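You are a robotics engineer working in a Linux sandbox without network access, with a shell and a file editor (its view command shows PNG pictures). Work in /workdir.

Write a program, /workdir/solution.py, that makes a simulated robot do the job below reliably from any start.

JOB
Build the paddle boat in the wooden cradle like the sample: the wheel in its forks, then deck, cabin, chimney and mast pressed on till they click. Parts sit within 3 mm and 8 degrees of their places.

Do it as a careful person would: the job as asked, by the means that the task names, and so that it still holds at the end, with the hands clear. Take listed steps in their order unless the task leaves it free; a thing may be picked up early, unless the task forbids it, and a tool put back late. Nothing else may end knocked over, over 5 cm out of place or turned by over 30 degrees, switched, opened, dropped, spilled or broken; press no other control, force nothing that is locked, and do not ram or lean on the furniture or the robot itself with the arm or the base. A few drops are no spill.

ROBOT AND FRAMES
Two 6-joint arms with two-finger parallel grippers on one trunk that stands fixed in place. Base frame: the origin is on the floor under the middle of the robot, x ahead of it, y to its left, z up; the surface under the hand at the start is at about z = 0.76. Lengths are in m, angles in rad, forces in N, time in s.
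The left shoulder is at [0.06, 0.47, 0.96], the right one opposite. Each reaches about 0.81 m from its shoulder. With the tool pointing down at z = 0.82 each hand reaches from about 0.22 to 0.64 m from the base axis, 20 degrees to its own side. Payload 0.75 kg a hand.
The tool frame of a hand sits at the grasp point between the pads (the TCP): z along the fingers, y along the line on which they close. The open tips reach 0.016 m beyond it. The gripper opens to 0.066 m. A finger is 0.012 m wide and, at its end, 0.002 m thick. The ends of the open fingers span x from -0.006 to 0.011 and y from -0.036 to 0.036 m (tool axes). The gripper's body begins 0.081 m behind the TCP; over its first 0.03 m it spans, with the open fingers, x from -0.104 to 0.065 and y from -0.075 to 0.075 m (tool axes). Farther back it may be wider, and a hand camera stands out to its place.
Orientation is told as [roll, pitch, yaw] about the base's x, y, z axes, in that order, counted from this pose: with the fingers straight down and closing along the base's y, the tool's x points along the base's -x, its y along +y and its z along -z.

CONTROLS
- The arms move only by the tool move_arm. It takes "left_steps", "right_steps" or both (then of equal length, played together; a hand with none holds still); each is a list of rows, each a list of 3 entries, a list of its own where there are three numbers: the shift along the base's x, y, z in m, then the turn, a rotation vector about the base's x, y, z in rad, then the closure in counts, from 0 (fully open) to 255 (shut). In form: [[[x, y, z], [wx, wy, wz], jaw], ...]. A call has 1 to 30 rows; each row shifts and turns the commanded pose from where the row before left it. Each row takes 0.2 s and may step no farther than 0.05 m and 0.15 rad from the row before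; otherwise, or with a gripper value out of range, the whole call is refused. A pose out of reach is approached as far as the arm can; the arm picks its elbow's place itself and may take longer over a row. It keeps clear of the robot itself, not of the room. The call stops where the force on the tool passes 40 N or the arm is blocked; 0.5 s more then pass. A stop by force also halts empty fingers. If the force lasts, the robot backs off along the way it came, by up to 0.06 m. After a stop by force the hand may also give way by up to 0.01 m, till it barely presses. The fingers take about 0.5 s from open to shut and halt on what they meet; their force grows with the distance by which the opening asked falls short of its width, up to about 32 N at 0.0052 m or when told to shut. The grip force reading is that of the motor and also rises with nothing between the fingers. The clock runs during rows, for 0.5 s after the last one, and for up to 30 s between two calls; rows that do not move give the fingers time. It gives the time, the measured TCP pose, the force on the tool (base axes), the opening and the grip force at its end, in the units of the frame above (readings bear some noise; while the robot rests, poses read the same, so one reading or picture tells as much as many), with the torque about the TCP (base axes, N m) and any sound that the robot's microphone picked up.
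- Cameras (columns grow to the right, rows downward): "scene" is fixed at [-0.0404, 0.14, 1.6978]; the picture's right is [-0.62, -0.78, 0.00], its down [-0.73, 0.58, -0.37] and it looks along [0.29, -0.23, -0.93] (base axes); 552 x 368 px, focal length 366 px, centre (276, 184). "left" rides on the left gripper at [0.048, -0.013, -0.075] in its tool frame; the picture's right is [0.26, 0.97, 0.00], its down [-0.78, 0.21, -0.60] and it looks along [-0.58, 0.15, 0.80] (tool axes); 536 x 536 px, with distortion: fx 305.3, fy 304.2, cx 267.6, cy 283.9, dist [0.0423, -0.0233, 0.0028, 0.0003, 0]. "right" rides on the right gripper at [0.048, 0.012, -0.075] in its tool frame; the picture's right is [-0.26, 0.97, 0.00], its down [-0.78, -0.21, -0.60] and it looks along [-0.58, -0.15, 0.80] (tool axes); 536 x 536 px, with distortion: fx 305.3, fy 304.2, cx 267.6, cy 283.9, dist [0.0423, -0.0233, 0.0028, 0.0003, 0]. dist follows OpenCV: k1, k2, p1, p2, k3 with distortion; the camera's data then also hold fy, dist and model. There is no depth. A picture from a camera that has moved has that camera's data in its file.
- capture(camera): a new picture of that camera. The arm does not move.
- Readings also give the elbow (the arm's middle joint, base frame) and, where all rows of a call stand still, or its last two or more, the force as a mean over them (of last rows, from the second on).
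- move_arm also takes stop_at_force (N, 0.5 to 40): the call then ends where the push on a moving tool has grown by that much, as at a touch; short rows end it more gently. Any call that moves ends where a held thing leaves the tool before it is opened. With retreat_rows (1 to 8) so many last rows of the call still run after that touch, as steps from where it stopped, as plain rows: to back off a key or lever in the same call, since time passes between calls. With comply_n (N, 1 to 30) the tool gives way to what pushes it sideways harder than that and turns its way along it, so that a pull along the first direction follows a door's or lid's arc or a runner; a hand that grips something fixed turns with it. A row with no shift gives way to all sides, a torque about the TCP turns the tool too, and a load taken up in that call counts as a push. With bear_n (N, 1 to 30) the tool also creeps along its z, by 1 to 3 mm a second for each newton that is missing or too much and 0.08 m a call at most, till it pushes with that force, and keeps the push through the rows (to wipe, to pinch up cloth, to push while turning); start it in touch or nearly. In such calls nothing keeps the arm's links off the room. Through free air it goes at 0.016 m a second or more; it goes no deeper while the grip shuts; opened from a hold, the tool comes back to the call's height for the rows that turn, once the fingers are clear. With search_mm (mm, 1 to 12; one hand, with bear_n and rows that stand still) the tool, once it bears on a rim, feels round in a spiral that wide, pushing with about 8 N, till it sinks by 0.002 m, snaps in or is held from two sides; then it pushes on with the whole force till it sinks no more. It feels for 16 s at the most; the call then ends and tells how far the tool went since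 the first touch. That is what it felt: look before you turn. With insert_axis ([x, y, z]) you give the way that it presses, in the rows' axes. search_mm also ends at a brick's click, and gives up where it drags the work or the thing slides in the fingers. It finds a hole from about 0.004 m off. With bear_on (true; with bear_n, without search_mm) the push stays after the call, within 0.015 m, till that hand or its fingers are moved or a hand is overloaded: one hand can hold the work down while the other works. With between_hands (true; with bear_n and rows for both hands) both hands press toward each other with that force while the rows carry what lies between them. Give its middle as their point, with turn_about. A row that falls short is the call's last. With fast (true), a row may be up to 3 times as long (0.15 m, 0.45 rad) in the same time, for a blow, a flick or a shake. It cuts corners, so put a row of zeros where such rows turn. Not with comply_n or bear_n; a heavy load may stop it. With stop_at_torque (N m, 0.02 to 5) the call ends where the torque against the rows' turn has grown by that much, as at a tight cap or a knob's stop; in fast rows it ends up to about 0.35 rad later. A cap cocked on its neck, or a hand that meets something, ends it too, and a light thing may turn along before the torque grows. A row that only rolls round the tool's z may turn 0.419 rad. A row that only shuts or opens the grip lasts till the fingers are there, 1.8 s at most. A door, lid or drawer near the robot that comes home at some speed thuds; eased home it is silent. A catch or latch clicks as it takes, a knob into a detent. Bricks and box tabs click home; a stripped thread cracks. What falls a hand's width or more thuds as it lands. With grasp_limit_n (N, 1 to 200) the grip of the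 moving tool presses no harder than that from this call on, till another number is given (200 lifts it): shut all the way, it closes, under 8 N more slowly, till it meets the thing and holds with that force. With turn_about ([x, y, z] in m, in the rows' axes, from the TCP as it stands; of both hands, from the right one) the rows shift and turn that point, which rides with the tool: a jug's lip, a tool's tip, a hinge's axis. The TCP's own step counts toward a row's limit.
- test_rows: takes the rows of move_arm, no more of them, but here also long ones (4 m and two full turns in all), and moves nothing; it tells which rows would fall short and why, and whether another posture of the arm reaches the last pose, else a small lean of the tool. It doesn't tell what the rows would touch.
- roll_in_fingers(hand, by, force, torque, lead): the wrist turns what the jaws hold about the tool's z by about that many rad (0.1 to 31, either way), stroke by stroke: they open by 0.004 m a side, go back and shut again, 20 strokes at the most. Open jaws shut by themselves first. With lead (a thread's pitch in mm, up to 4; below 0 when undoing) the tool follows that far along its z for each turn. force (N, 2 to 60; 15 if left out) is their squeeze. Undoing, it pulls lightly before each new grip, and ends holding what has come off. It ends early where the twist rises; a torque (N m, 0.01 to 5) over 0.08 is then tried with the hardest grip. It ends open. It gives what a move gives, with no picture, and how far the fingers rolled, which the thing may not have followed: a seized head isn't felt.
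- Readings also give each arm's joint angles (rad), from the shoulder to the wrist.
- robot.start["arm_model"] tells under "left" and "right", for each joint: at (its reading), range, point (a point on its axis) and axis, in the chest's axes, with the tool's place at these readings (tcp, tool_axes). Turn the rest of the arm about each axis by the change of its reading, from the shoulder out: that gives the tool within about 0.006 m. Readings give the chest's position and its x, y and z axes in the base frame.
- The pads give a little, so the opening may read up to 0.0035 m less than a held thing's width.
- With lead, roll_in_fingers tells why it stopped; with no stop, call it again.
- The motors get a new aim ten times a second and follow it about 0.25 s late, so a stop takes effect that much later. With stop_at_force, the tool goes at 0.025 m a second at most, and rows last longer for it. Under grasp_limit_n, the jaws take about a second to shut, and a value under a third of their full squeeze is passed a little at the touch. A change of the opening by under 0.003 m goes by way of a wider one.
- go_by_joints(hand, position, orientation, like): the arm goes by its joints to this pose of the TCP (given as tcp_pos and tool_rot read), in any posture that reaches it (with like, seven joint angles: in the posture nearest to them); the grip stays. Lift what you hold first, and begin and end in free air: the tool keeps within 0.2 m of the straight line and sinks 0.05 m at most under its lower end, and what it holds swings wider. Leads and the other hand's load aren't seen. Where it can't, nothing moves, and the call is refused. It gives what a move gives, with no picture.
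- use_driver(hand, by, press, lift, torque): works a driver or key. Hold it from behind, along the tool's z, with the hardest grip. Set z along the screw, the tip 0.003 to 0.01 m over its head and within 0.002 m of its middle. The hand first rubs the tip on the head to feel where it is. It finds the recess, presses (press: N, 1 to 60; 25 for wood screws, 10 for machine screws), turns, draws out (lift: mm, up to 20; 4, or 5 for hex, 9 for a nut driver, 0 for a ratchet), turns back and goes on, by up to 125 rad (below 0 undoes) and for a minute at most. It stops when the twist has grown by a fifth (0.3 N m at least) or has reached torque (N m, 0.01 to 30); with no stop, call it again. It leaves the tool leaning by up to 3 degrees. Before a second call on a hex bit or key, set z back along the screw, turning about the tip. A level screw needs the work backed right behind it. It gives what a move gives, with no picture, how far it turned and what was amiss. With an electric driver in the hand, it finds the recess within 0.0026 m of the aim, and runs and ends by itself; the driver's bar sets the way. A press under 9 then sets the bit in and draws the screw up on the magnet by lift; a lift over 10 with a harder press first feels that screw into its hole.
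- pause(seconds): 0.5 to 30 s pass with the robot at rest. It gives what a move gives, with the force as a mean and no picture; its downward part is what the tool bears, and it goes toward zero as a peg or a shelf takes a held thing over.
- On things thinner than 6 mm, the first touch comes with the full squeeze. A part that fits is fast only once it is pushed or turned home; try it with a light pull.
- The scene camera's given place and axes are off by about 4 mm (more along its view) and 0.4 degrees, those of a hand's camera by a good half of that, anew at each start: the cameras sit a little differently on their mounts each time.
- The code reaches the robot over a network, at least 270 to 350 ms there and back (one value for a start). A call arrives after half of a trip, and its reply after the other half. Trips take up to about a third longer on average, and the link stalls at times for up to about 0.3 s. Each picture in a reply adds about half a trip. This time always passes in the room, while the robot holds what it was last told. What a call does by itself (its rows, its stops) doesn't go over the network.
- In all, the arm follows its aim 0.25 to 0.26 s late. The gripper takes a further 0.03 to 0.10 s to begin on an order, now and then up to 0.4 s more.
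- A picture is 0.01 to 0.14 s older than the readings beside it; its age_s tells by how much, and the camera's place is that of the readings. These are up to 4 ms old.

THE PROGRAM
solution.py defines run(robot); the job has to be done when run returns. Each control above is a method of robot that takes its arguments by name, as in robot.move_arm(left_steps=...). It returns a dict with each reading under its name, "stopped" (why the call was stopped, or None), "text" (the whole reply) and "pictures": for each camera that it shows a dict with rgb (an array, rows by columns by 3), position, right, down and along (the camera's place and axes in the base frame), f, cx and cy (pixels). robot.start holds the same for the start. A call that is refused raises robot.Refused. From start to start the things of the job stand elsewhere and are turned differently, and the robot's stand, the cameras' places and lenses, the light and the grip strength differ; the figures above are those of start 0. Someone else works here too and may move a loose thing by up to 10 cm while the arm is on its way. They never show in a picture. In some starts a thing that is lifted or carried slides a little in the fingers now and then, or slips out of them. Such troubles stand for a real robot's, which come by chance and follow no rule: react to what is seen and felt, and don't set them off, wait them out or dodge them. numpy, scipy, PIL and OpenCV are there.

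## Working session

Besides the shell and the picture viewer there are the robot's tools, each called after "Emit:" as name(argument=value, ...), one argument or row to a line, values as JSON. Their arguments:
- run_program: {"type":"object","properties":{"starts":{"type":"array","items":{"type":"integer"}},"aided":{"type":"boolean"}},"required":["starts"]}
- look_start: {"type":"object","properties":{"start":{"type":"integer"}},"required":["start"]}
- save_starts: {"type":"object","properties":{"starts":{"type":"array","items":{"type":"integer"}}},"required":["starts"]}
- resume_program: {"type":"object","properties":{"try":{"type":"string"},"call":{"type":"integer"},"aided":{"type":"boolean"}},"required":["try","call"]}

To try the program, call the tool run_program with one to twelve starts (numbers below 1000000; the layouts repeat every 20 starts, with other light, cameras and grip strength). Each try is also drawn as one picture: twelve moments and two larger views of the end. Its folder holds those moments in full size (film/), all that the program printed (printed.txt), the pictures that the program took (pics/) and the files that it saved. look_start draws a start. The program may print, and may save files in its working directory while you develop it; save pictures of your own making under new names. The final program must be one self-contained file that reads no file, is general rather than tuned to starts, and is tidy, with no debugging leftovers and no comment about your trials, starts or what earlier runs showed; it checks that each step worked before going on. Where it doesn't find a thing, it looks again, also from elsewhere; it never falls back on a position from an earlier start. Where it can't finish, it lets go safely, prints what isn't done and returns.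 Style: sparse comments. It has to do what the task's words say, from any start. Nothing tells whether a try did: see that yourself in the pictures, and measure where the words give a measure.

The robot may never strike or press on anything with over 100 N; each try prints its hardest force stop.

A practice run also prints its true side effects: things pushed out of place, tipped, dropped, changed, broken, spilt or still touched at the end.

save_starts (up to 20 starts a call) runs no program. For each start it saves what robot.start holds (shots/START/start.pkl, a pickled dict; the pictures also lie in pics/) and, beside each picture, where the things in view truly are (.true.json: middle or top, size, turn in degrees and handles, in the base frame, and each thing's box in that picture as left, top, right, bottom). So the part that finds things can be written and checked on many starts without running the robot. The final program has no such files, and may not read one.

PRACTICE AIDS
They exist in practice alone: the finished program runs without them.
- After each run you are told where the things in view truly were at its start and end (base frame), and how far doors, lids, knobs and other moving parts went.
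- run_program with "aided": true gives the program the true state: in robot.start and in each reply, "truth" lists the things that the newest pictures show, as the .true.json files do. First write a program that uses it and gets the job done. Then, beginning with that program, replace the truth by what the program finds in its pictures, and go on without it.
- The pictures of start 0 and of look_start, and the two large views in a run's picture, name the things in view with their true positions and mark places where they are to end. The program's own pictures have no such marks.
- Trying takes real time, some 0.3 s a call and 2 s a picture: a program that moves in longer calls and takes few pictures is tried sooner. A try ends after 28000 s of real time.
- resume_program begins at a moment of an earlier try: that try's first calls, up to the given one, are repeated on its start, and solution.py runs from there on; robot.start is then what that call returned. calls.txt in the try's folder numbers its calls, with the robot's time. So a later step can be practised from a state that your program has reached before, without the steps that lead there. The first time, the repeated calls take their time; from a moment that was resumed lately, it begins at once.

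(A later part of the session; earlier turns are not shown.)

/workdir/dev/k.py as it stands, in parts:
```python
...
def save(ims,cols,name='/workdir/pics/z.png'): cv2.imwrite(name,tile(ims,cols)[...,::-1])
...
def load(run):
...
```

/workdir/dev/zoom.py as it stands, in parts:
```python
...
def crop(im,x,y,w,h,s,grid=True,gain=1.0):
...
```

```bash
cd /workdir; sed -n 2180,2705p solution.py
```

```text
        """The pose of a part that the hand is coming to."""
        before = part.pose
        T = self.world.refit(part, arm.view())
        if T is None or not self.world.alike(part, T, before, 5, 10):
            part.stay = None
            raise Trouble(f"the {part.name} is not where it was")
        return T

    def check_grip(self, arm, views=None):
        views = views or [arm.view()]
        if not self.world.measure_grip(arm, views):
            raise Trouble(f"the {arm.held.name} is not in the fingers as it was")
        return views[0]

    # -------- taking and leaving

    @staticmethod
    def missed(part, way, why):
        part.note_try(way.grip.pose, way.pose)
        part.misses += 1
        return Trouble(why)

    def close_on(self, way, part, T, held, pressing=False):
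        """Grips a part that is at T; held is the hand's planned pose in the part's frame."""
        arm = way.arm
        arm.set_jaw(0, relax=pressing)
        if abs(arm.width - way.grip.width) > way.grip.leeway:
            raise self.missed(part, way, f"the fingers missed the {part.name}")
        grip = inv(arm.hand()) @ T
        arm.held = part
        arm.grip = arm.taken = shift(y=-(grip @ held)[1, 3]) @ grip

    def grasp(self, part, way):
        world, arm, firm = self.world, way.arm, fineness(0.9, 2.0, 2.0)
        world.park(world.other(arm))
        world.travel(arm, way.hand @ shift(z=-BACK), way.opening)
        held = inv(part.pose) @ way.hand
        H = self.confirm(arm, part) @ held
        arm.line(H @ shift(z=-28))
        T = self.confirm(arm, part)
        H = T @ held
        arm.line(shift(z=9) @ H)
        arm.poise(H, ORIGIN, firm, 9)
        poised, slack = arm.q, 0.9 if part in (world.deck, world.mast) else 1.6
        for attempt in range(6):
            arm.creep(arm.trim(H, ORIGIN, firm, [1])[0], [1], poised)
            if abs(gap(arm.hand(), H)[2]) < slack + 0.15 * attempt or arm.borne > 8:
                break
        if gap(arm.hand(), H)[2] > 6:
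            raise self.missed(part, way, f"something keeps the fingers from the {part.name}")
        self.close_on(way, part, T, held, attempt > 1 or arm.borne > 8)
        part.pose, part.stay, part.taken_from = None, None, T

    def pick(self, part, way):
        self.grasp(part, way)
        part.note_pick()
        way.arm.line(shift(z=35) @ way.arm.hand())
        self.check_grip(way.arm)

    def let_go(self, arm, opening):
        part, T = arm.held, arm.hand() @ arm.grip
        part.pose, arm.held = T, None
        width = arm.width
        arm.set_jaw(opening, relax=True)
        if arm.width < opening - 2.5:
            arm.set_jaw((arm.width + width) / 2 + 0.3)
        arm.back_off(BACK)

    def goal(self, arm, T, way):
        """The hand's pose that puts the part at T as it now sits in the fingers."""
        H = T @ way.twin @ inv(arm.grip)
        if arm.held.round or (arm.held is self.world.mast and not way.final):
            axis = T[:3, 2]
            spin = rot(axis * (rotvec(way.hand[:3, :3] @ H[:3, :3].T) @ axis))
            H = pose(spin, T[:3, 3] - spin @ T[:3, 3]) @ H
        return H

    def lay_down(self, arm, way, measure=True):
        firm = fineness(3, 1.0, 4)
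        self.world.travel(arm, shift(z=25) @ self.goal(arm, way.pose, way))
        if measure:
            self.check_grip(arm)
        H = self.goal(arm, way.pose, way)
        arm.line(shift(z=9) @ H)
        arm.poise(H, ORIGIN, firm, 9)
        arm.lower([arm.trim(shift(z=z) @ H, ORIGIN, firm, [1])[0] for z in (5, 2, 0, -1.5)])
        self.let_go(arm, way.opening)

    def hand_over(self, giver, way, planned):
        world, part, taker = self.world, giver.held, way.arm
        planner = Planner(world, part)
        meeting = planner.meeting(Way(giver, planner.grip_as_held(giver), np.eye(4), np.eye(4), 0), way)
        due, twin = meeting[1:] if meeting else planned
        held = twin @ way.grip.pose
        world.travel(giver, due @ inv(giver.grip))
        own_view = self.check_grip(giver)
        T = giver.hand() @ giver.grip
        world.travel(taker, T @ held @ shift(z=-BACK), way.grip.opening)
        for back in (24, 0):
            others = [(hand_shape(round(giver.width)), giver.hand())]
            view = taker.view()
            firm = firmness(2.5, (1.5, 4, 1.5)) + depth_kept(view, giver.hand())
            fit = world.seek_held([view], part, giver.hand(), T, firm, others)
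            if fit.share < 0.5 or fit.count < 14:
                raise Trouble(f"the {part.name} is not seen in the other hand")
            T = fit.pose
            hand = giver.hand(own_view.q)
            depth = world.fit_held([own_view], part, hand, T, firmness(2.5, 1) + depth_kept(own_view, hand), ())
            if depth.share > 0.6:
                ray = unit(part.middle(T) - view.pose[:3, 3])
                T = shift(*(ray * (ray @ (part.middle(depth.pose) - part.middle(T))))) @ T
            if not world.alike(part, T, due, 25, 30):
                giver.grip = giver.taken = inv(giver.hand()) @ T
                raise Trouble(f"the {part.name} has shifted in the fingers")
            taker.line(T @ held @ shift(z=-back), 8)
        self.close_on(way, part, T, held)
        giver.held = None
        giver.set_jaw(giver.width + 14)
        giver.back_off(BACK)
        world.park(giver)
        self.check_grip(taker)

    def come_down(self, arm, part, H, firm):
        """Sets shut fingertips on a part, at H."""
        self.world.park(self.world.other(arm))
        self.world.travel(arm, shift(z=30) @ H, 0)
        if part.in_place:
            before = part.pose
            self.world.base(arm.view())
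            H = part.pose @ inv(before) @ H
        arm.poise(H, ORIGIN, firm, 10)
        arm.lower([arm.trim(shift(z=z) @ H, ORIGIN, firm, [1])[0] for z in (6, 3, 1, -1)])

    def drag(self, part, arm, H, step):
        """Draws a part that cannot be gripped where it lies a little way into the open."""
        part.misses = 0
        self.come_down(arm, part, H, fineness(0.8, 3, 6))
        part.note_try(inv(part.pose) @ H, part.pose)
        part.pose, part.stay = shift(*step / 2) @ part.pose, None
        arm.wipe(step, 3)
        arm.line(shift(z=35) @ arm.hand(), 8)
        self.find(part)

    # -------- fitting

    def look_past(self, arm, H):
        """Measures the boat from beside the place, where a long part in the hand does not hide it."""
        world, sides = self.world, []
        for side in (62, -62):
            poses = (shift(*(z * UP + side * world.cradle.pose[:3, 1])) @ H for z in (40, 55, 70, 90))
            sides += itertools.islice((B for B in poses if arm.solve(B) is not None
                                       and world.gaps(arm, B, arm.width)[0] > 13), 1)
        for B in sorted(sides, key=lambda B: arm.strain(arm.solve(B)) + B[2, 3] / 30):
            world.travel(arm, B)
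            if world.base(self.check_grip(arm)) is not None:
                return
        if sides:
            raise Trouble("the place for the part is not as it was")

    def post_watcher(self, arm):
        """Brings the other hand to where it sees the held part's place from the side, if it can get there."""
        world, other = self.world, self.world.other(arm)
        for height, leans in ((12, (-60, -45, 45, 60)), (32, (-60, -45, -30, 30, 45, 60))):
            H = world.viewpoint(other, apply(world.home(arm.held), height * UP), 205, [arm.hand()], leans=leans)
            if H is not None:
                world.travel(other, H, 66)
                return other
        return None

    def sight(self, arm, watcher, must_see=False):
        """Measures the held part in the fingers, and gives its place as the hand finds it."""
        world, part = self.world, arm.held
        side = watcher and watcher.view()
        seen = side and world.base(side)
        views = [arm.view()]
        base = world.base(views[0])
        if must_see and base is None and seen is None:
            raise Trouble("the boat is not where it was")
        home = world.home(part) if base is None else base @ part.home
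        if seen is not None:
            side.pose = home @ inv(seen @ part.home) @ side.pose
            side.blind |= grown(side.paint(hand_shape(round(arm.width)).solids, arm.hand()), 2)
            views.append(side)
        self.check_grip(arm, views)
        return home

    def line_up(self, arm, way, lead, watched):
        """Brings the held part to rest over its place, off by the lead. Gives the hand's pose at home,
        the point that goes in and the hand that looks on."""
        world, part = self.world, arm.held
        entry, firm, long = ENTRY[part.name], fineness(*FINENESS[part.name]), part.name in ("hull", "deck")
        if long:
            self.look_past(arm, self.goal(arm, world.home(part), way))
        world.travel(arm, shift(z=entry + 16) @ self.goal(arm, world.home(part), way))
        watcher = self.post_watcher(arm) if watched else None
        for look in range(5):
            H = self.goal(arm, self.sight(arm, watcher, not (look or long)), way)
            point = apply(arm.grip, (0, 0, -entry * (part in (world.chimney, world.mast))))
            over = shift(*(lead + entry * UP)) @ H
            miss = arm.trim(over, point, firm, [1])[1]
            if look and miss < 1.3 + 0.1 * look:
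                break
            arm.poise(over, point, firm, 8)
        return H, point, watcher

    def insert(self, arm, H, point, lead):
        """Lowers the held part into its place and presses it till it clicks.
        Tells whether it is home, and how far aside it came down."""
        world, part, link = self.world, arm.held, self.link
        entry, firm = ENTRY[part.name], fineness(*FINENESS[part.name])
        pegged = part in (world.cabin, world.chimney, world.mast)
        sounds, aimed = link.snaps + link.pops, shift(*lead) @ H
        path = [arm.trim(shift(z=entry + z) @ aimed, point, firm, [1])[0] for z in (4, 1, -1.5)]
        heights = np.linspace(entry - 3, -1, 2 + int(entry / 4))
        arm.lower(path + [arm.trim(shift(z=z) @ aimed, point, firm, [1, 3, 4, 5])[0] for z in heights])
        touch, aside = arm.q, (apply(arm.hand(), point) - apply(H, point)) * (1, 1, 0)
        for force in FORCES:
            high = (apply(arm.hand(), point) - apply(H, point))[2]
            if link.snaps + link.pops > sounds or (part.name not in TOPS and high < 2):
                return True, aside
            if force > 17 or high > 12 or (force > 8 and (high > INSIDE[part.name] or not pegged)):
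                break
            if high > INSIDE[part.name]:
                touch = arm.steered(shift(z=high) @ H, point)
            arm.push(touch, point, force)
        return False, aside

    def is_in(self, arm, watcher):
        """Looks whether the held part is so far in its place that it can be let go."""
        world, part = self.world, arm.held
        if part.name != "hull":
            world.settle_boat()
        home = self.sight(arm, watcher)
        T = arm.hand() @ arm.grip
        high = (T - home)[2, 3]
        return high < INSIDE[part.name] and world.alike(part, shift(z=-high) @ T, home, 3, 8)

    def withdraw(self, arm):
        """Lifts the held part off its place. If it clicks at the last moment, it is set down again."""
        H, snaps = arm.hand(), self.link.snaps
        arm.line(shift(z=20) @ H, 6)
        if self.link.snaps > snaps:
            arm.line(shift(z=-4) @ H, 4)
        return self.link.snaps == snaps

    def fit_on(self, arm):
        world, part, lead = self.world, arm.held, ORIGIN
        for attempt in range(7 if part is world.mast else 4):
            way = Planner(world, part).way_as_held(arm, [world.home(part)], True)
            if way is None:
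                raise Trouble(f"the {part.name} cannot be fitted as it sits in the fingers")
            H, point, watcher = self.line_up(arm, way, lead, attempt > 0 or part in (world.chimney, world.mast))
            snaps = self.link.snaps
            try:
                home, aside = self.insert(arm, H, point, lead)
                home = home or self.is_in(arm, watcher)
                world.park(world.other(arm))
                # While the hand bears on it, a part may still find its way and click.
                home = home or self.link.snaps > snaps or not self.withdraw(arm)
            finally:
                part.clicked = part.name in TOPS and self.link.snaps > snaps
            if home:
                self.let_go(arm, way.opening)
                return self.check_fit(arm, part)
            lead = np.clip(lead - 0.5 * aside, -2, 2)
        raise Trouble(f"the {part.name} does not go in")

    def look_over(self, count):
        """Trued views of the boat."""
        world, middle = self.world, self.world.boat.middle()
        return [world.trued(v) for v in world.views_of(world.nearest_arm(middle), middle, 190, count, world.parts)]

    def check_seat(self, views):
        """Makes sure that the boat sits in the cradle, with more views if it seems not to."""
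        world = self.world
        if not (world.seated(views) or world.seated(self.look_over(3))):
            world.boat.in_place, world.boat.stay = False, None
            raise Trouble("the boat does not sit in the cradle")

    def check_fit(self, arm, part):
        """Looks whether the part that was just let go sits in its place."""
        world, left_at = self.world, part.pose
        views = [arm.view()] + world.views_of(arm, part.middle(), 150 + part.shape.radius / 2, 1, world.parts,
                                              before=[arm.hand()])
        views = [world.trued(view) for view in views]
        if part.clicked:
            part.in_place = True
            world.grow_boat(world.boat.pose)
            self.check_seat(views)
        fit = world.fit_fitted(views, part, [(world.home(part), FITTED), (left_at, firmness(2, 4))])
        part.pose, part.stay = fit.pose, None
        if not self.take_as_fitted(part, fit.share > 0.5):
            raise Trouble(f"the {part.name} does not sit in its place")

    def take_as_fitted(self, part, seen=True):
        """Makes a part one with the boat if it is seen in its place; it may still want a press."""
        world, home = self.world, self.world.home(part)
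        lowered = shift(z=-np.clip((part.pose - home)[2, 3], 0, 2.5 * (part.name in TOPS))) @ part.pose
        if part is world.mast:
            self.skew = heading(inv(home) @ part.pose)
            lowered = lowered @ pose(rot_z(-self.skew))
        fitted = part.in_place = seen and world.alike(part, lowered, home, *((5, 12) if part.clicked else (2.8, 6)))
        if fitted or part.name != "hull":
            world.grow_boat(part.pose if part.name == "hull" else world.boat.pose)
        return fitted

    def turn_mast(self):
        """Turns the mast in its hole towards aft. The pole slips in the fingers, so the hand goes by the flag."""
        world, mast, before = self.world, self.world.mast, self.skew
        T = mast.pose @ pose(rot_z(before))
        way = Planner(world, mast).way_to_turn(T, -np.clip(before, -1, 1) - np.sign(before) * 20 * DEG)
        if way is None:
            raise Trouble("neither hand can turn the mast")
        arm, skew, mast.in_place = way.arm, before, False
        world.grow_boat(world.boat.pose)
        world.begin_stay(mast, T, firmness(0.5, (0.5, 0.5, 5)))
        self.grasp(mast, way)
        for _ in range(10):
            view = arm.view()
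            base = world.base(view)
            home = world.home(mast) if base is None else base @ mast.home
            fit = world.fit_fitted([view], mast, [(home, FITTED)])
            last, skew = skew, heading(inv(home) @ fit.pose)
            H = home @ pose(rot_z(-np.clip(skew, -0.5, 0.5))) @ inv(home) @ arm.hand()
            unsure = fit.share < 0.5 or abs(skew - last) > 55 * DEG
            if unsure or abs(skew) < 2.5 * DEG or Planner.effort(arm, H, 0.03) is None:
                break
            arm.line(H)
        self.let_go(arm, way.opening)
        self.check_fit(arm, mast)
        if abs(self.skew) > max(MOST_SKEW, abs(before) - 3 * DEG):
            raise Trouble("the mast's flag does not point aft")

    def thumb(self, part):
        """Presses on a part that is in its place with shut fingertips, till it clicks."""
        world, ways = self.world, []
        for top, turn, lean in itertools.product(TOPS[part.name], range(0, 360, 30), (0, 12, -12, 25, -25)):
            H = part.pose @ pose(attitude(turn * DEG, lean * DEG), top)
            room = min(world.room(hand_shape(0), shift(z=z) @ H, [part, world.hull]) for z in (0, 20))
            for arm in self.arms if room > 3 else ():
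                effort = Planner.effort(arm, H)
                if effort is not None:
                    swung = [arm.hand(arm.solve(H) - (0, a, 0, 0, 0, 0)) for a in (0.03, 0.06)]
                    least = min([room] + [world.room(hand_shape(0), T, [part, world.hull]) for T in swung])
                    ways.append((effort + (lean / 15) ** 2 + 9 * max(0, 1 - least / 8) + abs(top[0] - 8) / 20, arm, H))
        if not ways:
            return print(f"neither hand can press on the {part.name}")
        _, arm, H = min(ways, key=lambda way: way[0])
        snaps = self.link.snaps
        self.come_down(arm, part, H, fineness(0.6 if part is world.mast else 1.2, 2.5, 5))
        touch, most = arm.q, max(MOST_FORCE[part.name], 0 if part.clicked else 17)
        for force in FORCES:
            if self.link.snaps == snaps and force <= most:
                arm.push(touch, ORIGIN, force)
        part.clicked |= self.link.snaps > snaps
        arm.line(shift(z=35) @ arm.hand(), 8)
        world.settle_boat()

    def latch(self, thoroughly=False):
        """Presses on the fitted parts till as many clicks hold as there are parts that click."""
        link, parts = self.link, [p for p in self.world.parts[::-1] if p.in_place and p.name in TOPS]
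        for _ in range(3):
            if not thoroughly and self.pressed == (len(parts), link.pops):
                return
            pops = link.pops
            for part in sorted(parts, key=lambda p: p.clicked):
                if thoroughly or link.snaps - link.pops < len(parts):
                    self.thumb(part)
            self.pressed, thoroughly = (len(parts), pops), False

    def review(self):
        """Looks the boat over; a part that is gone from it is loose again."""
        world, views = self.world, self.look_over(2)
        if not views:
            return
        self.check_seat(views)
        covered = world.deck.in_place or world.on_cradle(world.deck)
        for part in [p for p in world.parts[1 + covered:] if p.in_place]:
            fit = Fit(views, part.shape, part.pose, firmness(1, 1.5), (4, 3, 2), world.in_front(part))
            if part is world.mast:
                turned = world.fit_fitted(views, part, [(part.pose, FITTED)])
                if turned.share > max(fit.share + 0.08, 0.6):
                    self.skew = heading(inv(part.pose) @ turned.pose)
            if fit.expected > 30 and fit.share < 0.35:
                part.in_place = part.clicked = False
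                world.grow_boat(world.boat.pose)
                raise Trouble(f"the {part.name} has left its place")

    # -------- the whole

    def carry_out(self, part, aside=False):
        planner = Planner(self.world, part)
        plan = planner.plan(aside)
        if plan is None or part.misses >= 3 or (plan.end is None and trunk_gap(part.shape, part.pose) < 40):
            stroke = planner.drag()
            if stroke:
                return self.drag(part, *stroke)
        if plan is None:
            raise Trouble(f"neither hand can get at the {part.name}")
        if plan.end is None and not part.misses:
            part.dead_ends.append(part.pose)
        self.pick(part, plan.pick)
        if plan.meeting:
            self.hand_over(plan.pick.arm, plan.end, plan.meeting)
        end = plan.end or Planner(self.world, part).way_down(plan.pick.arm)
        if end.final:
            self.fit_on(end.arm)
        else:
            self.lay_down(end.arm, end)

    def reseat(self):
        """Puts the boat, which is out of its place, back into the cradle."""
        world = self.world
        try:
            self.find(world.boat)
        except Trouble:
            if world.boat.pose is None:
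                world.shed()
            raise
        if not self.take_as_fitted(world.boat):
            self.carry_out(world.boat)
        if not world.adrift:
            self.review()

    def step(self):
        """Does the next thing that is to be done. Tells whether there was one."""
        world = self.world
        if not self.surveyed:
            self.survey()
        if not world.adrift:
            self.latch()
        loose = [world.boat] * world.adrift + [part for part in world.parts if not part.in_place]
        for part in loose[1:]:
            if part.pose is not None and distance(part.shape, part.pose, BERTH, world.cradle.pose) < 22:
                if part.stay is None:
                    self.find(part)
                if world.on_cradle(part) or Planner(world, part).boxed_in():
                    if world.adrift or not world.deck.in_place or not self.take_as_fitted(part):
                        self.carry_out(part, aside=True)
                    return True
        if world.adrift:
            self.reseat()
        elif loose:
            self.find(loose[0])
            if not self.take_as_fitted(loose[0]):
                self.carry_out(loose[0])
        elif abs(self.skew) > MOST_SKEW:
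            self.turn_mast()
        else:
            # Sounds that come together are heard as one, so after a pop the count of clicks is not sure.
            self.latch(thoroughly=self.link.pops > 0)
            self.review()
            return abs(self.skew) > MOST_SKEW
        return True

    def put_away(self, arm):
        """Lays the held part on the table, or failing that on whatever is below it."""
        world = self.world
        try:
            world.park(world.other(arm))
            self.lay_down(arm, Planner(world, arm.held).way_down(arm), measure=False)
        except Trouble as why:
            print(why)
            if arm.held:
                H = arm.hand()
                while min(world.gaps(arm, H, arm.width)) > 3 and arm.solve(shift(z=-2) @ H) is not None:
                    H = shift(z=-2) @ H
                arm.line(H)
                self.let_go(arm, min(arm.width + 12, 66))

    def free_hands(self):
        """Puts down what is still held, and lifts the hands clear."""
        for arm in self.arms:
            part = arm.held
            if part and arm.width < 2:
                T = arm.hand() @ arm.grip
                part.pose, arm.held = shift(z=TABLE + 15 - part.middle(T)[2]) @ T, None
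            elif part and part.clicked:
                self.let_go(arm, min(arm.width + 18, 66))
            if not arm.held and arm.jaw == 255:
                arm.set_jaw(min(arm.width + 14, 66))
            if min(self.world.gaps(arm, arm.hand(), arm.width)) < 22:
                arm.back_off(40)
        for arm in self.arms:
            if arm.held:
                self.put_away(arm)

    def recover(self, troubles):
        self.free_hands()
        if self.world.boat and not self.world.adrift:
            self.review()
        if self.surveyed and troubles % 3 == 0:
            self.take_stock()

    def build(self):
        world, troubles, tidy, done = self.world, 0, True, False
        for _ in range(MOST_STEPS):
            try:
                if not tidy:
                    self.recover(troubles)
                tidy = True
                done = not self.step()
            except (Trouble, np.linalg.LinAlgError, cv2.error) as why:
                print(why)
                troubles, tidy = troubles + 1, False
            if done or troubles > MOST_TROUBLES:
                break
        try:
            self.free_hands()
            for arm in self.arms:
                world.park(arm)
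        except Trouble as why:
            print(why)
        missing = [part.name for part in world.parts if not part.in_place]
        if missing:
            print("Not fitted: " + ", ".join(missing))
        elif not done:
            print("All parts are on, but the boat does not sit in the cradle as the sample shows.")
        elif self.link.snaps - self.link.pops < len(TOPS):
            print("All parts sit in their places, but not all of them were heard to click.")
        else:
            print("The boat is built.")


def run(robot):
    Job(robot).build()
```

```bash
cd /workdir/dev; cat > sheet9014.py <<'E'
import sys
from PIL import Image, ImageDraw
d='/workdir/runs/076_start9014/pics/'
names=sys.argv[2:]
W=320
cols=5
rows=(len(names)+cols-1)//cols
im=Image.new('RGB',(W*cols,W*rows))
for i,n in enumerate(names):
    p=Image.open(d+n+'.png').convert('RGB').resize((W,W))
    ImageDraw.Draw(p).text((4,4),n,fill=(255,255,0))
    im.paste(p,((i%cols)*W,(i//cols)*W))
im.save(sys.argv[1])
E
python3 sheet9014.py s9014a.png 195_left 209_left 211_left 216_left 222_left 224_left 255_left 261_left 263_left 265_left 267_left 275_left 279_right 288_right 306_right 324_right 337_left 346_scene 352_left 363_left
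python3 sheet9014.py s9014b.png 375_left 388_right 406_right 425_right 438_left 442_left 454_left 480_right 501_right 519_right 531_left 536_left 545_left 551_left 559_left 563_left 571_left 575_left 685_left 687_left
```

```text
(no output)
```

View /workdir/dev/s9014a.png

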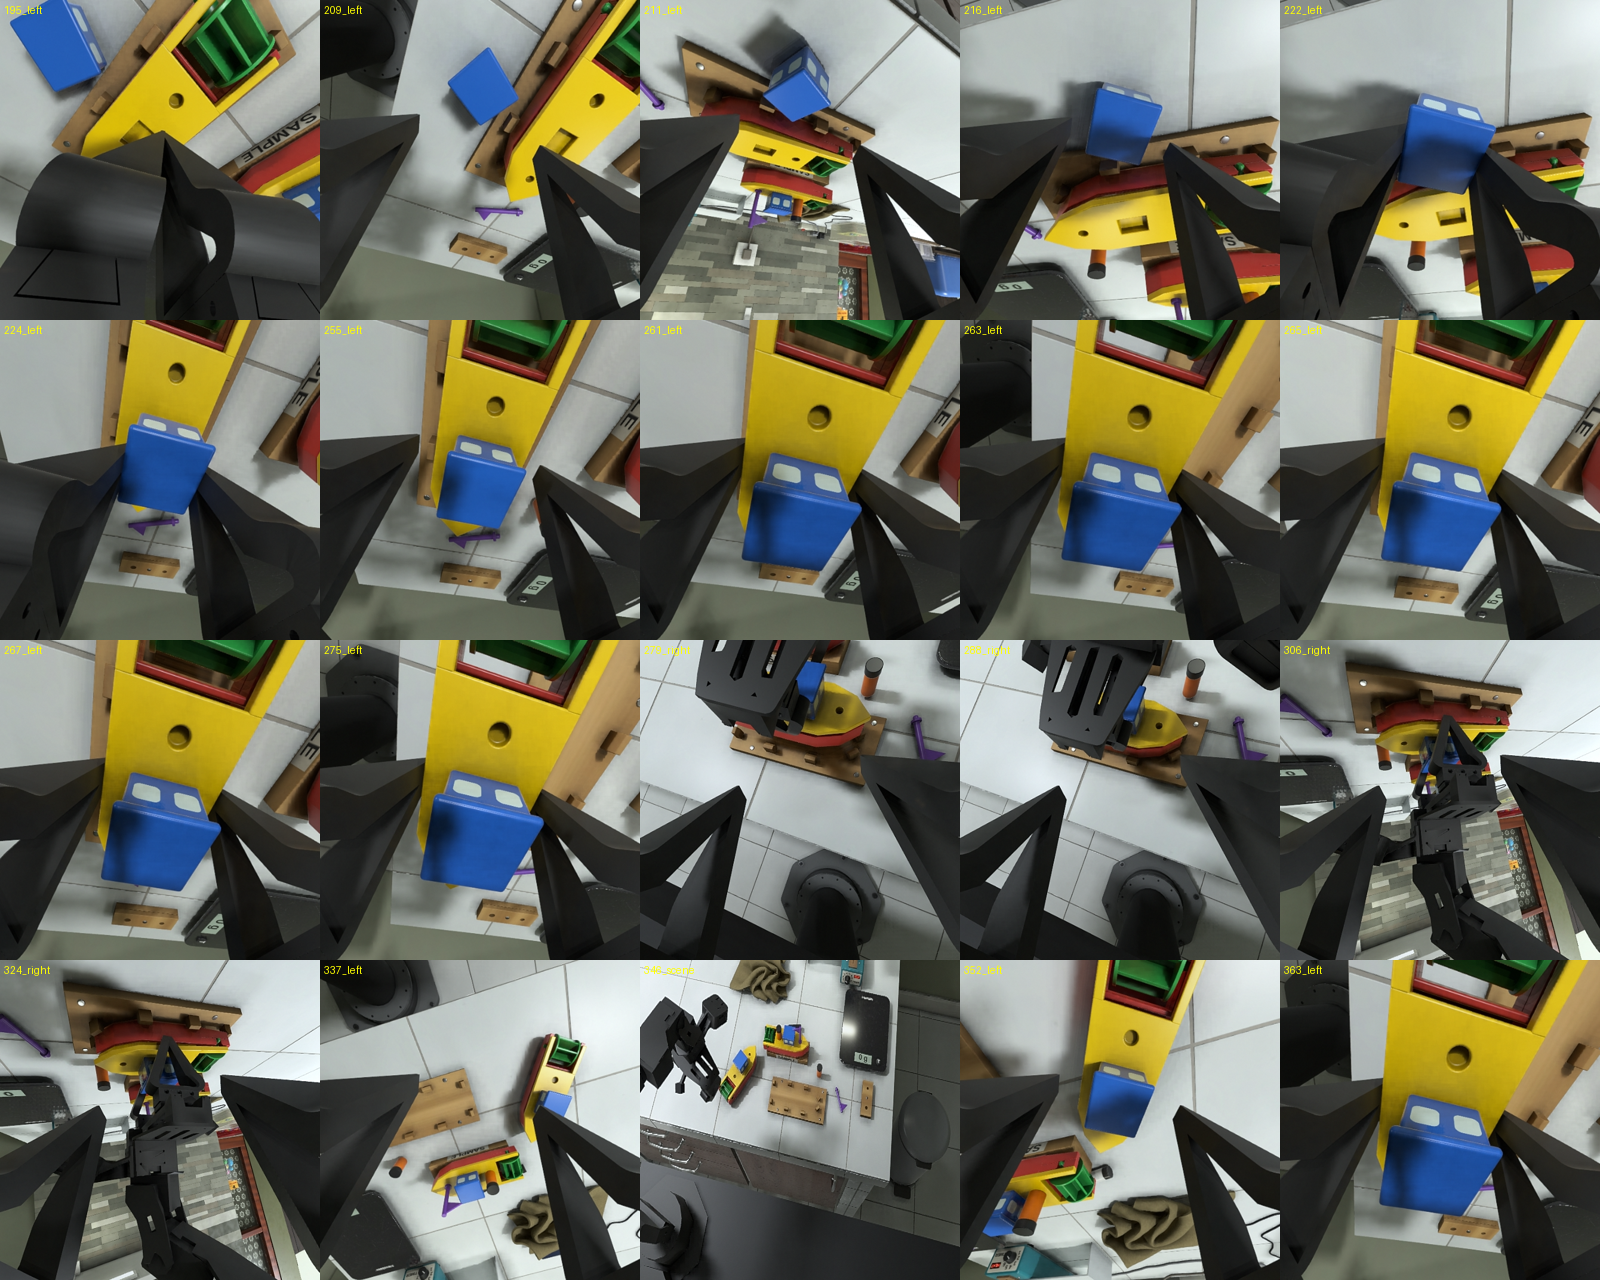

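View /workdir/dev/s9014b.png

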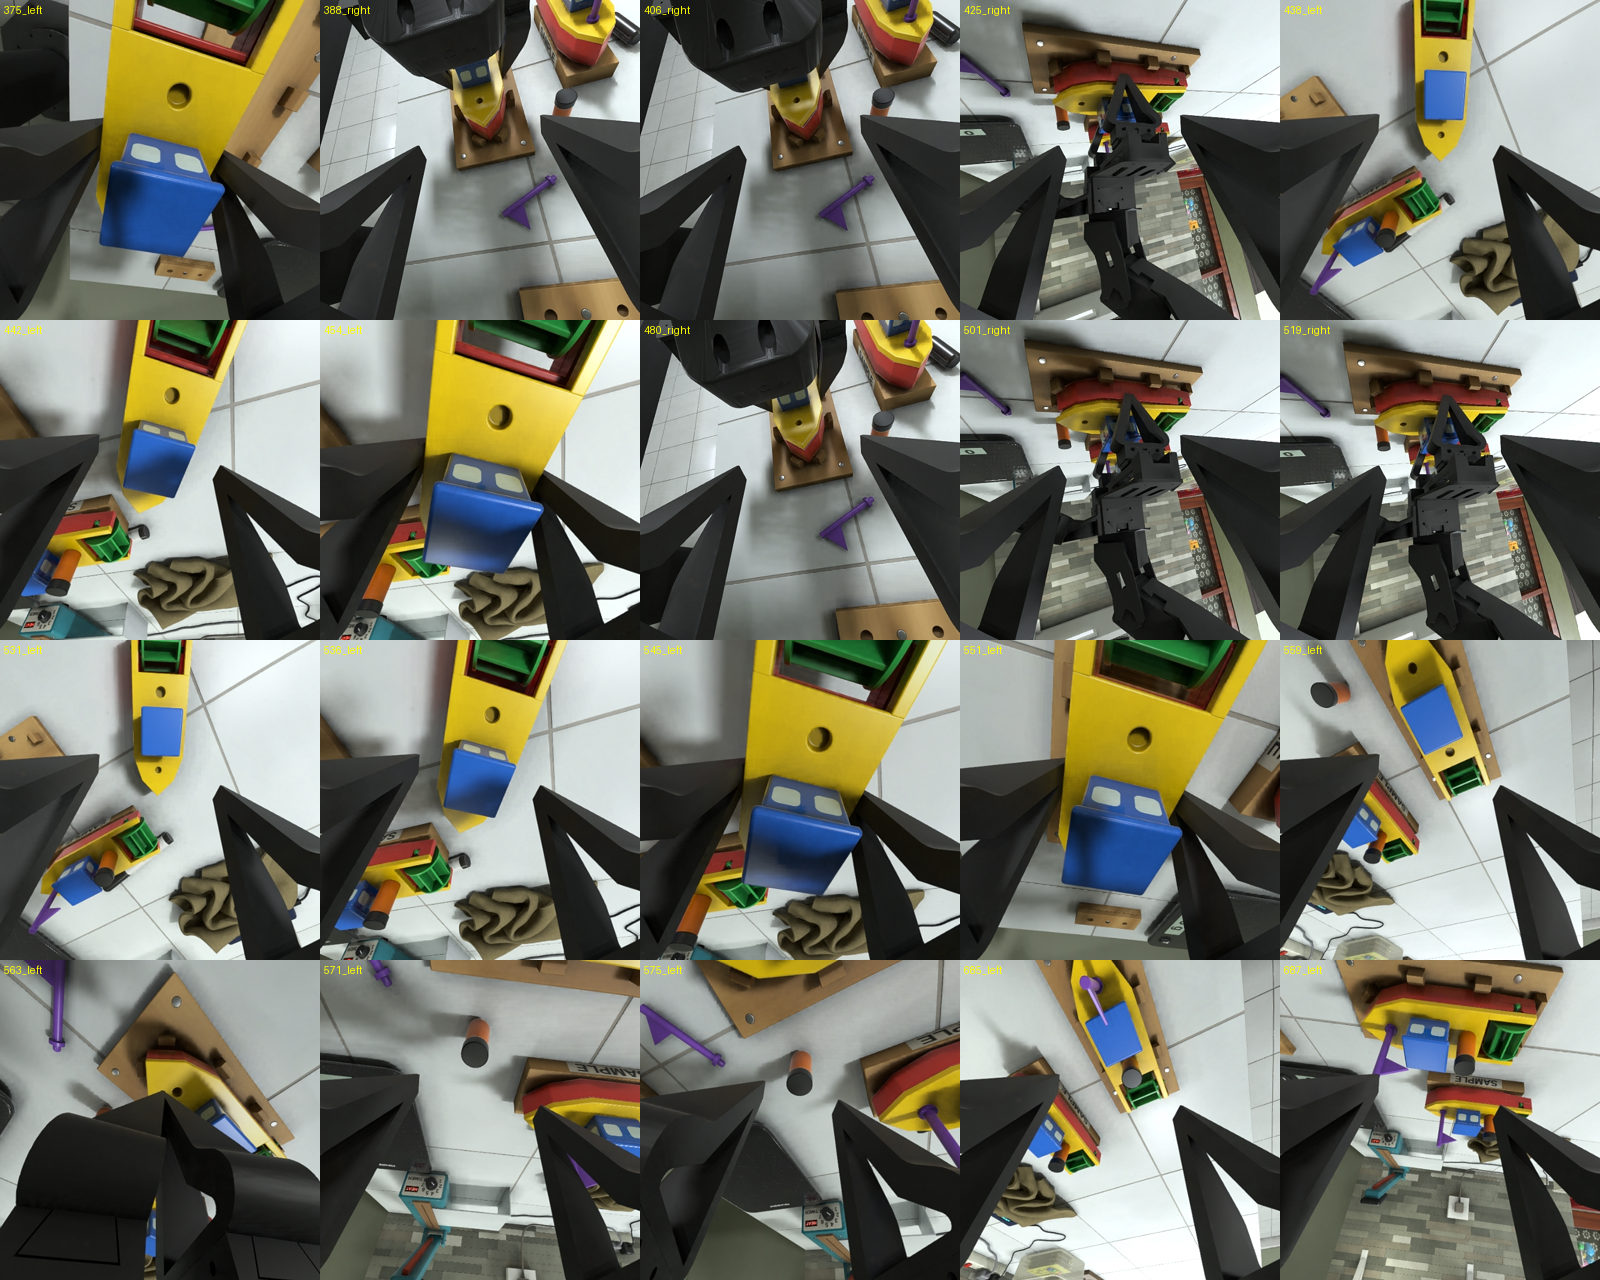

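```bash
cd /workdir/dev; cat > z9014.py <<'E'
import json, numpy as np
from PIL import Image, ImageDraw
d='/workdir/runs/076_start9014/pics/'
for n in [233,237,239,241,244,246,248,250,252,255,261,265,267,272,275,280,283,289,294,298,302,307,311,316,320,325,366,368,372,379,383,389,397,402,407,416,421,426,459,461,465,472,476,481,490,493,497,502,511,515,520,549,551,555,557]:
    j=json.load(open(d+f'{n:03d}_left.json'))
    print(n, np.round(np.array(j['position'])*1000,1), j['along'])
items=[('239_left',(0,0,536,536)),('241_left',(0,0,536,536)),('244_left',(0,0,536,536)),('246_left',(0,0,536,536)),('248_left',(0,0,536,536)),('250_left',(0,0,536,536)),
('301_right',(100,0,436,336)),('306_right',(100,0,436,336)),('319_right',(100,0,436,336)),('324_right',(100,0,436,336)),('501_right',(100,0,436,336)),('687_left',(100,0,500,400))]
W=420
im=Image.new('RGB',(W*4,W*3))
for i,(n,b) in enumerate(items):
    p=Image.open(d+n+'.png').convert('RGB').crop(b).resize((W,W),Image.LANCZOS)
    ImageDraw.Draw(p).text((4,4),n,fill=(255,255,0))
    im.paste(p,((i%4)*W,(i//4)*W))
im.save('s9014c.png')
E
python3 z9014.py; grep -n "^ENTRY\|^INSIDE\|^FORCES\|^MOST_\|^FINENESS\|^TOPS" -A1 ../solution.py; grep -n "def seated" -A22 ../solution.py; grep -n "def base" -A32 ../solution.py; grep -n "def measure_grip" -A30 ../solution.py; grep -n "def lower" -A25 ../solution.py; grep -n "    def push" -A28 ../solution.py
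```

```text
233 [406.5 196.5 915.4] [0.1828, -0.6618, -0.727]
237 [405.  201.1 959.3] [0.1736, -0.6522, -0.7379]
239 [314.1 105.7 946.7] [0.7963, 0.4099, -0.4448]
241 [404.5 123.3 996.5] [0.2538, 0.4959, -0.8305]
244 [289.9 172.2 950.8] [0.9068, -0.0219, -0.4208]
246 [423.8 244.  976.9] [0.046, -0.8086, -0.5866]
248 [ 414.8  203.2 1004.8] [0.0585, -0.6395, -0.7666]
250 [291.2 103.7 961. ] [0.7863, 0.4232, -0.4501]
252 [405.9 209.8 934.5] [0.1813, -0.6495, -0.7385]
255 [404.9 208.7 904.6] [0.1817, -0.6463, -0.7411]
261 [405.2 207.9 910.9] [0.1873, -0.6438, -0.7419]
265 [406.1 204.7 901.6] [0.1853, -0.5998, -0.7784]
267 [405.9 203.9 892.6] [0.1975, -0.5965, -0.778]
272 [404.5 203.4 882.5] [0.1935, -0.589, -0.7846]
275 [340.  199.8 921.2] [0.1738, -0.5621, -0.8086]
280 [408.8 199.5 903.4] [0.1811, -0.5582, -0.8096]
283 [405.7 200.  893.8] [0.1912, -0.5683, -0.8002]
289 [404.7 200.1 883.5] [0.1861, -0.5604, -0.807]
294 [342.9 196.2 921.2] [0.1786, -0.5305, -0.8286]
298 [406.9 197.3 904.2] [0.1733, -0.5301, -0.83]
302 [405.1 197.3 895.8] [0.1896, -0.5417, -0.8189]
307 [403.9 197.1 884.2] [0.19, -0.5384, -0.821]
311 [340.8 192.9 920. ] [0.1748, -0.5007, -0.8478]
316 [406.9 196.2 906.5] [0.1774, -0.5114, -0.8408]
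320 [404.  194.3 897.5] [0.1957, -0.5124, -0.8361]
325 [403.8 194.3 886. ] [0.1865, -0.5042, -0.8431]
366 [406.9 205.  898.2] [0.1732, -0.6099, -0.7733]
368 [408.  204.1 891.1] [0.1872, -0.6167, -0.7646]
372 [406.6 205.3 879.8] [0.1757, -0.6078, -0.7745]
379 [406.7 201.5 899.6] [0.1795, -0.5846, -0.7912]
383 [406.9 203.1 888.7] [0.1867, -0.5902, -0.7854]
389 [406.3 203.2 880.6] [0.1719, -0.5911, -0.7881]
397 [406.1 202.2 899.6] [0.1859, -0.5653, -0.8038]
402 [406.9 198.1 893.2] [0.1818, -0.5594, -0.8087]
407 [406.2 198.3 882.3] [0.1726, -0.549, -0.8178]
416 [407.2 196.  903.9] [0.1808, -0.5246, -0.8319]
421 [404.9 195.  892.9] [0.1974, -0.5247, -0.8281]
426 [403.7 194.2 882.1] [0.1894, -0.5191, -0.8335]
459 [406.8 202.1 901.3] [0.1726, -0.5891, -0.7894]
461 [407.  203.6 892.9] [0.1793, -0.5989, -0.7806]
465 [406.8 203.9 881. ] [0.1682, -0.5996, -0.7824]
472 [406.7 201.1 902.6] [0.1759, -0.568, -0.804]
476 [404.3 200.4 894.1] [0.1915, -0.5739, -0.7962]
481 [404.7 200.8 882.2] [0.1845, -0.5693, -0.8012]
490 [405.4 198.7 904.1] [0.1756, -0.5397, -0.8233]
493 [404.1 198.6 892.1] [0.1861, -0.5513, -0.8133]
497 [403.3 198.1 891.6] [0.1868, -0.5537, -0.8115]
502 [403.3 199.3 884. ] [0.1894, -0.5438, -0.8176]
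511 [406.6 197.4 904.4] [0.1769, -0.5257, -0.832]
515 [403.5 195.6 896.2] [0.1865, -0.5302, -0.8271]
520 [404.2 196.1 883.9] [0.1806, -0.5262, -0.831]
549 [403.1 206.4 899.4] [0.1689, -0.6039, -0.7789]
551 [407.8 204.9 889.4] [0.1781, -0.6104, -0.7719]
555 [409.6 203.5 933.3] [0.1708, -0.6047, -0.7779]
557 [300.8 110.4 950.6] [0.7848, 0.434, -0.4423]
1786:MOST_TILT, LEANS = 43 * DEG, (0, 18, -18, 27, -27, 35, -35, 42, -42)
1787-HANDOVER_COST, RELAY_COST = 4.0, 4.5
--
2079:ENTRY = {"hull": 8.0, "wheel": 22.0, "deck": 6.0, "cabin": 4.6, "chimney": 5.5, "mast": 5.5}
2080:INSIDE = {"hull": 4.0, "wheel": 4.0, "deck": 5.6, "cabin": 3.1, "chimney": 4.0, "mast": 4.0}
2081:FINENESS = {"hull": (1.0, 1.5, 0.8), "wheel": (0.6, 2.0, 1.5), "deck": (0.6, 1.2, 0.6), "cabin": (0.5, 1.8, 1.5),
2082-            "chimney": (0.4, 2.0, 6.0), "mast": (0.35, 1.8, 2.5)}
--
2084:TOPS = {"deck": [(x, 0, 0) for x in (-10, 33, 38, 64)] + [(42, 16, 0), (42, -16, 0), (-24, 19, 0), (-24, -19, 0)],
2085-        "cabin": [(0, 0, 29.5)], "chimney": [(0, 0, 38.3)], "mast": [(0, 0, 60.4)]}
2086:FORCES = (4, 8, 12, 17, 23)
2087:MOST_FORCE = {"deck": 23, "cabin": 23, "chimney": 17, "mast": 12}
2088:MOST_SKEW = 6 * DEG
2089-OVERVIEW = [(350, 300), (350, 80), (350, -280), (350, -80)]
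2090:MOST_STEPS, MOST_TROUBLES = 80, 20
2091-
1564:    def seated(self, views):
1565-        """Measures the boat in trued views. Tells whether it sits in the cradle, for all that they show."""
1566-        boat, seat, others = self.boat, self.cradle.pose, self.in_front(self.boat)
1567-        if not views or self.on_cradle(self.deck):
1568-            return True
1569-        fit = Fit(views, boat.shape, seat, SEATED, (5, 3, 2), others)
1570-        if fit.share < 0.8:
1571-            starts = [seat @ pose(rot_x(a * DEG) @ rot_y(b * DEG), (-b, 0, abs(a + b) / 2)) for a, b in LISTS]
1572-            loose = max((Fit(views, boat.shape, T, firmness(4, 5), (12, 8, 5, 3, 2), others) for T in starts),
1573-                        key=lambda f: f.merit)
1574-            fit = loose if loose.merit > fit.merit + 0.2 * fit.expected else fit
1575-        self.settle_boat(fit.pose)
1576-        return fit.expected < 100 or (fit.share > 0.5 and self.alike(boat, fit.pose, seat, 2.8, 3))
1577-
1578-    def fit_fitted(self, views, part, starts):
1579-        """The best fit of a part from these starts, each a pose and a firmness; the mast may be turned anyhow."""
1580-        return max((Fit(views, part.shape, T @ pose(rot_z(a * DEG)), firm, (8, 5, 3, 2), self.in_front(part))
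1581-                    for T, firm in starts for a in (ROLLS if part is self.mast else (0,))), key=lambda f: f.merit)
1582-
1583-    def fit_held(self, views, part, hand, T, firm, others):
1584-        """Fits a part that is at about T; firm holds about the hand's fingertips."""
1585-        to_part = lever(T[:3, 3] - hand[:3, 3]) @ both_ways(hand)
1586-        spread = to_part @ np.linalg.inv(firm) @ to_part.T
1531:    def base(self, view):
1532-        """The pose of the boat, or of the empty cradle, as the view shows it; None if too little of it is seen."""
1533-        T = self.refit(self.cradle, view)
1534-        return self.refit(self.boat, view) if self.boat and self.boat.in_place else T
1535-
1536-    def grow_boat(self, T):
1537-        """Makes one thing of the parts that are fitted; it is at about T."""
1538-        firm = [p for p in self.parts if p.in_place and p is not self.wheel]
1539-        self.boat = Thing("hull", joined([(p.shape, p.home) for p in firm]), [p.colours[0] for p in firm],
1540-                          home=np.eye(4), grips=boat_grips())
1541-        self.boat.in_place = True
1542-        self.settle_boat(T)
1543-
1544-    def settle_boat(self, T=None):
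1545-        """Notes that the boat was touched and now keeps still."""
1546-        self.boat.pose = self.boat.pose if T is None else T
1547-        self.boat.stay = Stay(self.boat.pose, SEATED)
1548-        self.stays.append(self.boat.stay)
1549-        self.move_with_boat()
1550-
1551-    def move_with_boat(self):
1552-        for part in self.parts:
1553-            if part.in_place and not self.adrift:
1554-                part.pose, part.stay = self.boat.pose @ part.home, None
1555-
1556-    def shed(self):
1557-        """Takes it that the part fitted last has come off the boat, which is out of its place."""
1558-        last = [part for part in self.parts if part.in_place][-1]
1559-        last.in_place, last.clicked, last.pose, self.boat = False, False, None, None
1560-        if last is not self.hull:
1561-            self.grow_boat(self.cradle.pose)
1562-            self.boat.in_place, self.boat.pose, self.boat.stay = False, None, None
1563-
1607:    def measure_grip(self, arm, views):
1608-        """Finds how the part sits in the fingers; the first view is the hand's own. Tells whether it is there."""
1609-        part, hand = arm.held, arm.hand(views[0].q)
1610-        down = np.r_[sliding_way(hand), 0, 0, 0]
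1611-        spread = np.linalg.inv(firmness((0.8, 0.6, 0.8) if len(views) == 1 else 2.5, (2, 3, 2)))
1612-        firm = np.linalg.inv(spread + 2.5 ** 2 * np.outer(down, down))
1613-        if len(views) == 1 and part in (self.chimney, self.mast):
1614-            firm += depth_kept(views[0], hand)
1615-        fit = self.seek_held(views, part, hand, hand @ arm.taken, firm, self.in_front(part))
1616-        if fit.share < 0.55 or fit.count < 14:
1617-            return False
1618-        arm.grip = inv(hand) @ fit.pose
1619-        if len(views) > 1 or not self.alike(part, arm.grip, arm.taken, 2.5, 6):
1620-            arm.taken = arm.grip
1621-        return True
1622-
1623-    # -------- room
1624-
1625-    def room(self, shape, T, but=()):
1626-        """The gap between a shape at T and the things on the table or the robot's trunk."""
1627-        return min([max(trunk_gap(shape, T), 0)] + [distance(shape, T, t.shape, t.pose) for t in self.placed(but)])
1628-
1629-    def on_cradle(self, part):
1630-        """Whether a loose part lies where the boat is to be built."""
1631-        if part.pose is None or part.in_place:
1632-            return False
1633-        return distance(part.shape, part.pose, BERTH, self.cradle.pose) < 1
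1634-
1635-    def note_table(self, views):
1636-        """Maps the bare table: what is pale in the views and lies among the things that stand on it."""
1637-        size = ((WORK_AREA[1] - WORK_AREA[0]) / CELL).astype(int)
1099:    def lower(self, path):
1100-        """Goes down through these readings, to end in touch."""
1101-        self.follow(path, 0, DRIFT)
1102-
1103-    def eased(self, a, b, speed):
1104-        """Readings from a to b along which the hand starts and ends gently; speed in mm a row."""
1105-        steps = [gap(self.hand(a + (b - a) * (k + 1) / 4), self.hand(a + (b - a) * k / 4)) for k in range(4)]
1106-        n = int(1.25 * 4 * max(max(norm(s[:3]) / speed, norm(s[3:]) / 0.135) for s in steps)) + 1
1107-        t = np.arange(1, n + 1) / n
1108-        return [a + (b - a) * s for s in 0.5 * t + 0.5 * (3 * t * t - 2 * t ** 3)]
1109-
1110-    def line(self, H, speed=12.0, trust=1.0):
1111-        """Moves the hand straight to H."""
1112-        here = self.hand()
1113-        step = gap(H, here)
1114-        n = int(max(norm(step[:3]) / speed, norm(step[3:]) / 0.1)) + 1
1115-        self.follow([self.reach(nudged(here, step * k / n)) for k in range(1, n + 1)], trust)
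1116-
1117-    def back_off(self, by, speed=10.0):
1118-        """Draws the hand back along its fingers, or as nearly so as the arm can."""
1119-        here = self.hand()
1120-        inward = unit(self.shoulder - here[:3, 3]) * (1, 1, 0)
1121-        ways = [unit(way + k * inward) for k in (0, 0.3, 1) for way in (-here[:3, 2], UP)]
1122-        ends = [shift(*(by * way)) @ here for way in ways]
1123-        self.line(next((H for H in ends if self.solve(H) is not None), ends[0]), speed)
1124-
1177:    def push(self, q, point, force):
1178-        """Makes a point of the hand, which was in touch at the readings q, bear down with about this force."""
1179-        torque = -force * self.jacobian(q, apply(self.hand(q), point))[2] / 1000
1180-        self.send([q + self.sag(q) + torque / STIFFNESS + PLAY * np.clip(torque / STIFFNESS / PLAY, -1, 1)] * 3)
1181-
1182-    def steered(self, H, point):
1183-        """The readings to aim at so that the wrist slides a point, which is in touch, to its place at H."""
1184-        q = self.trim(H, point, firmness((0.3, 0.3, 2), 2), [3, 4, 5])[0]
1185-        return q + PLAY * np.clip((q - self.q) / 0.002, -1, 1)
1186-
1187-    def wipe(self, step, force):
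1188-        """Moves by the step while bearing down."""
1189-        rows = [[(s * step / 1000).tolist(), [0, 0, 0], self.jaw] for s in [0] * 3 + [1 / 8] * 8]
1190-        self.link.call("move_arm", **{self.side + "_steps": rows}, bear_n=force)
1191-        self.aim = self.q + self.sag(self.q)
1192-
1193-    def set_jaw(self, width, relax=False):
1194-        self.jaw, q = jaw_counts(width), self.q
1195-        self.send([q + self.sag(q) if relax else self.aim] * 5)
1196-
1197-    def view(self, picture=None):
1198-        view = View(picture or self.link.picture(self.side))
1199-        view.arm, view.q, view.opening = self, self.angles_at(view.pose @ inv(self.camera)), self.width
1200-        return self.place_view(view)
1201-
1202-    def place_view(self, view):
1203-        view.pose = self.hand(view.q) @ self.mount
1204-        view.blind = grown(view.paint(finger_solids(view.opening), self.hand(view.q)), 2)
1205-        return view
```

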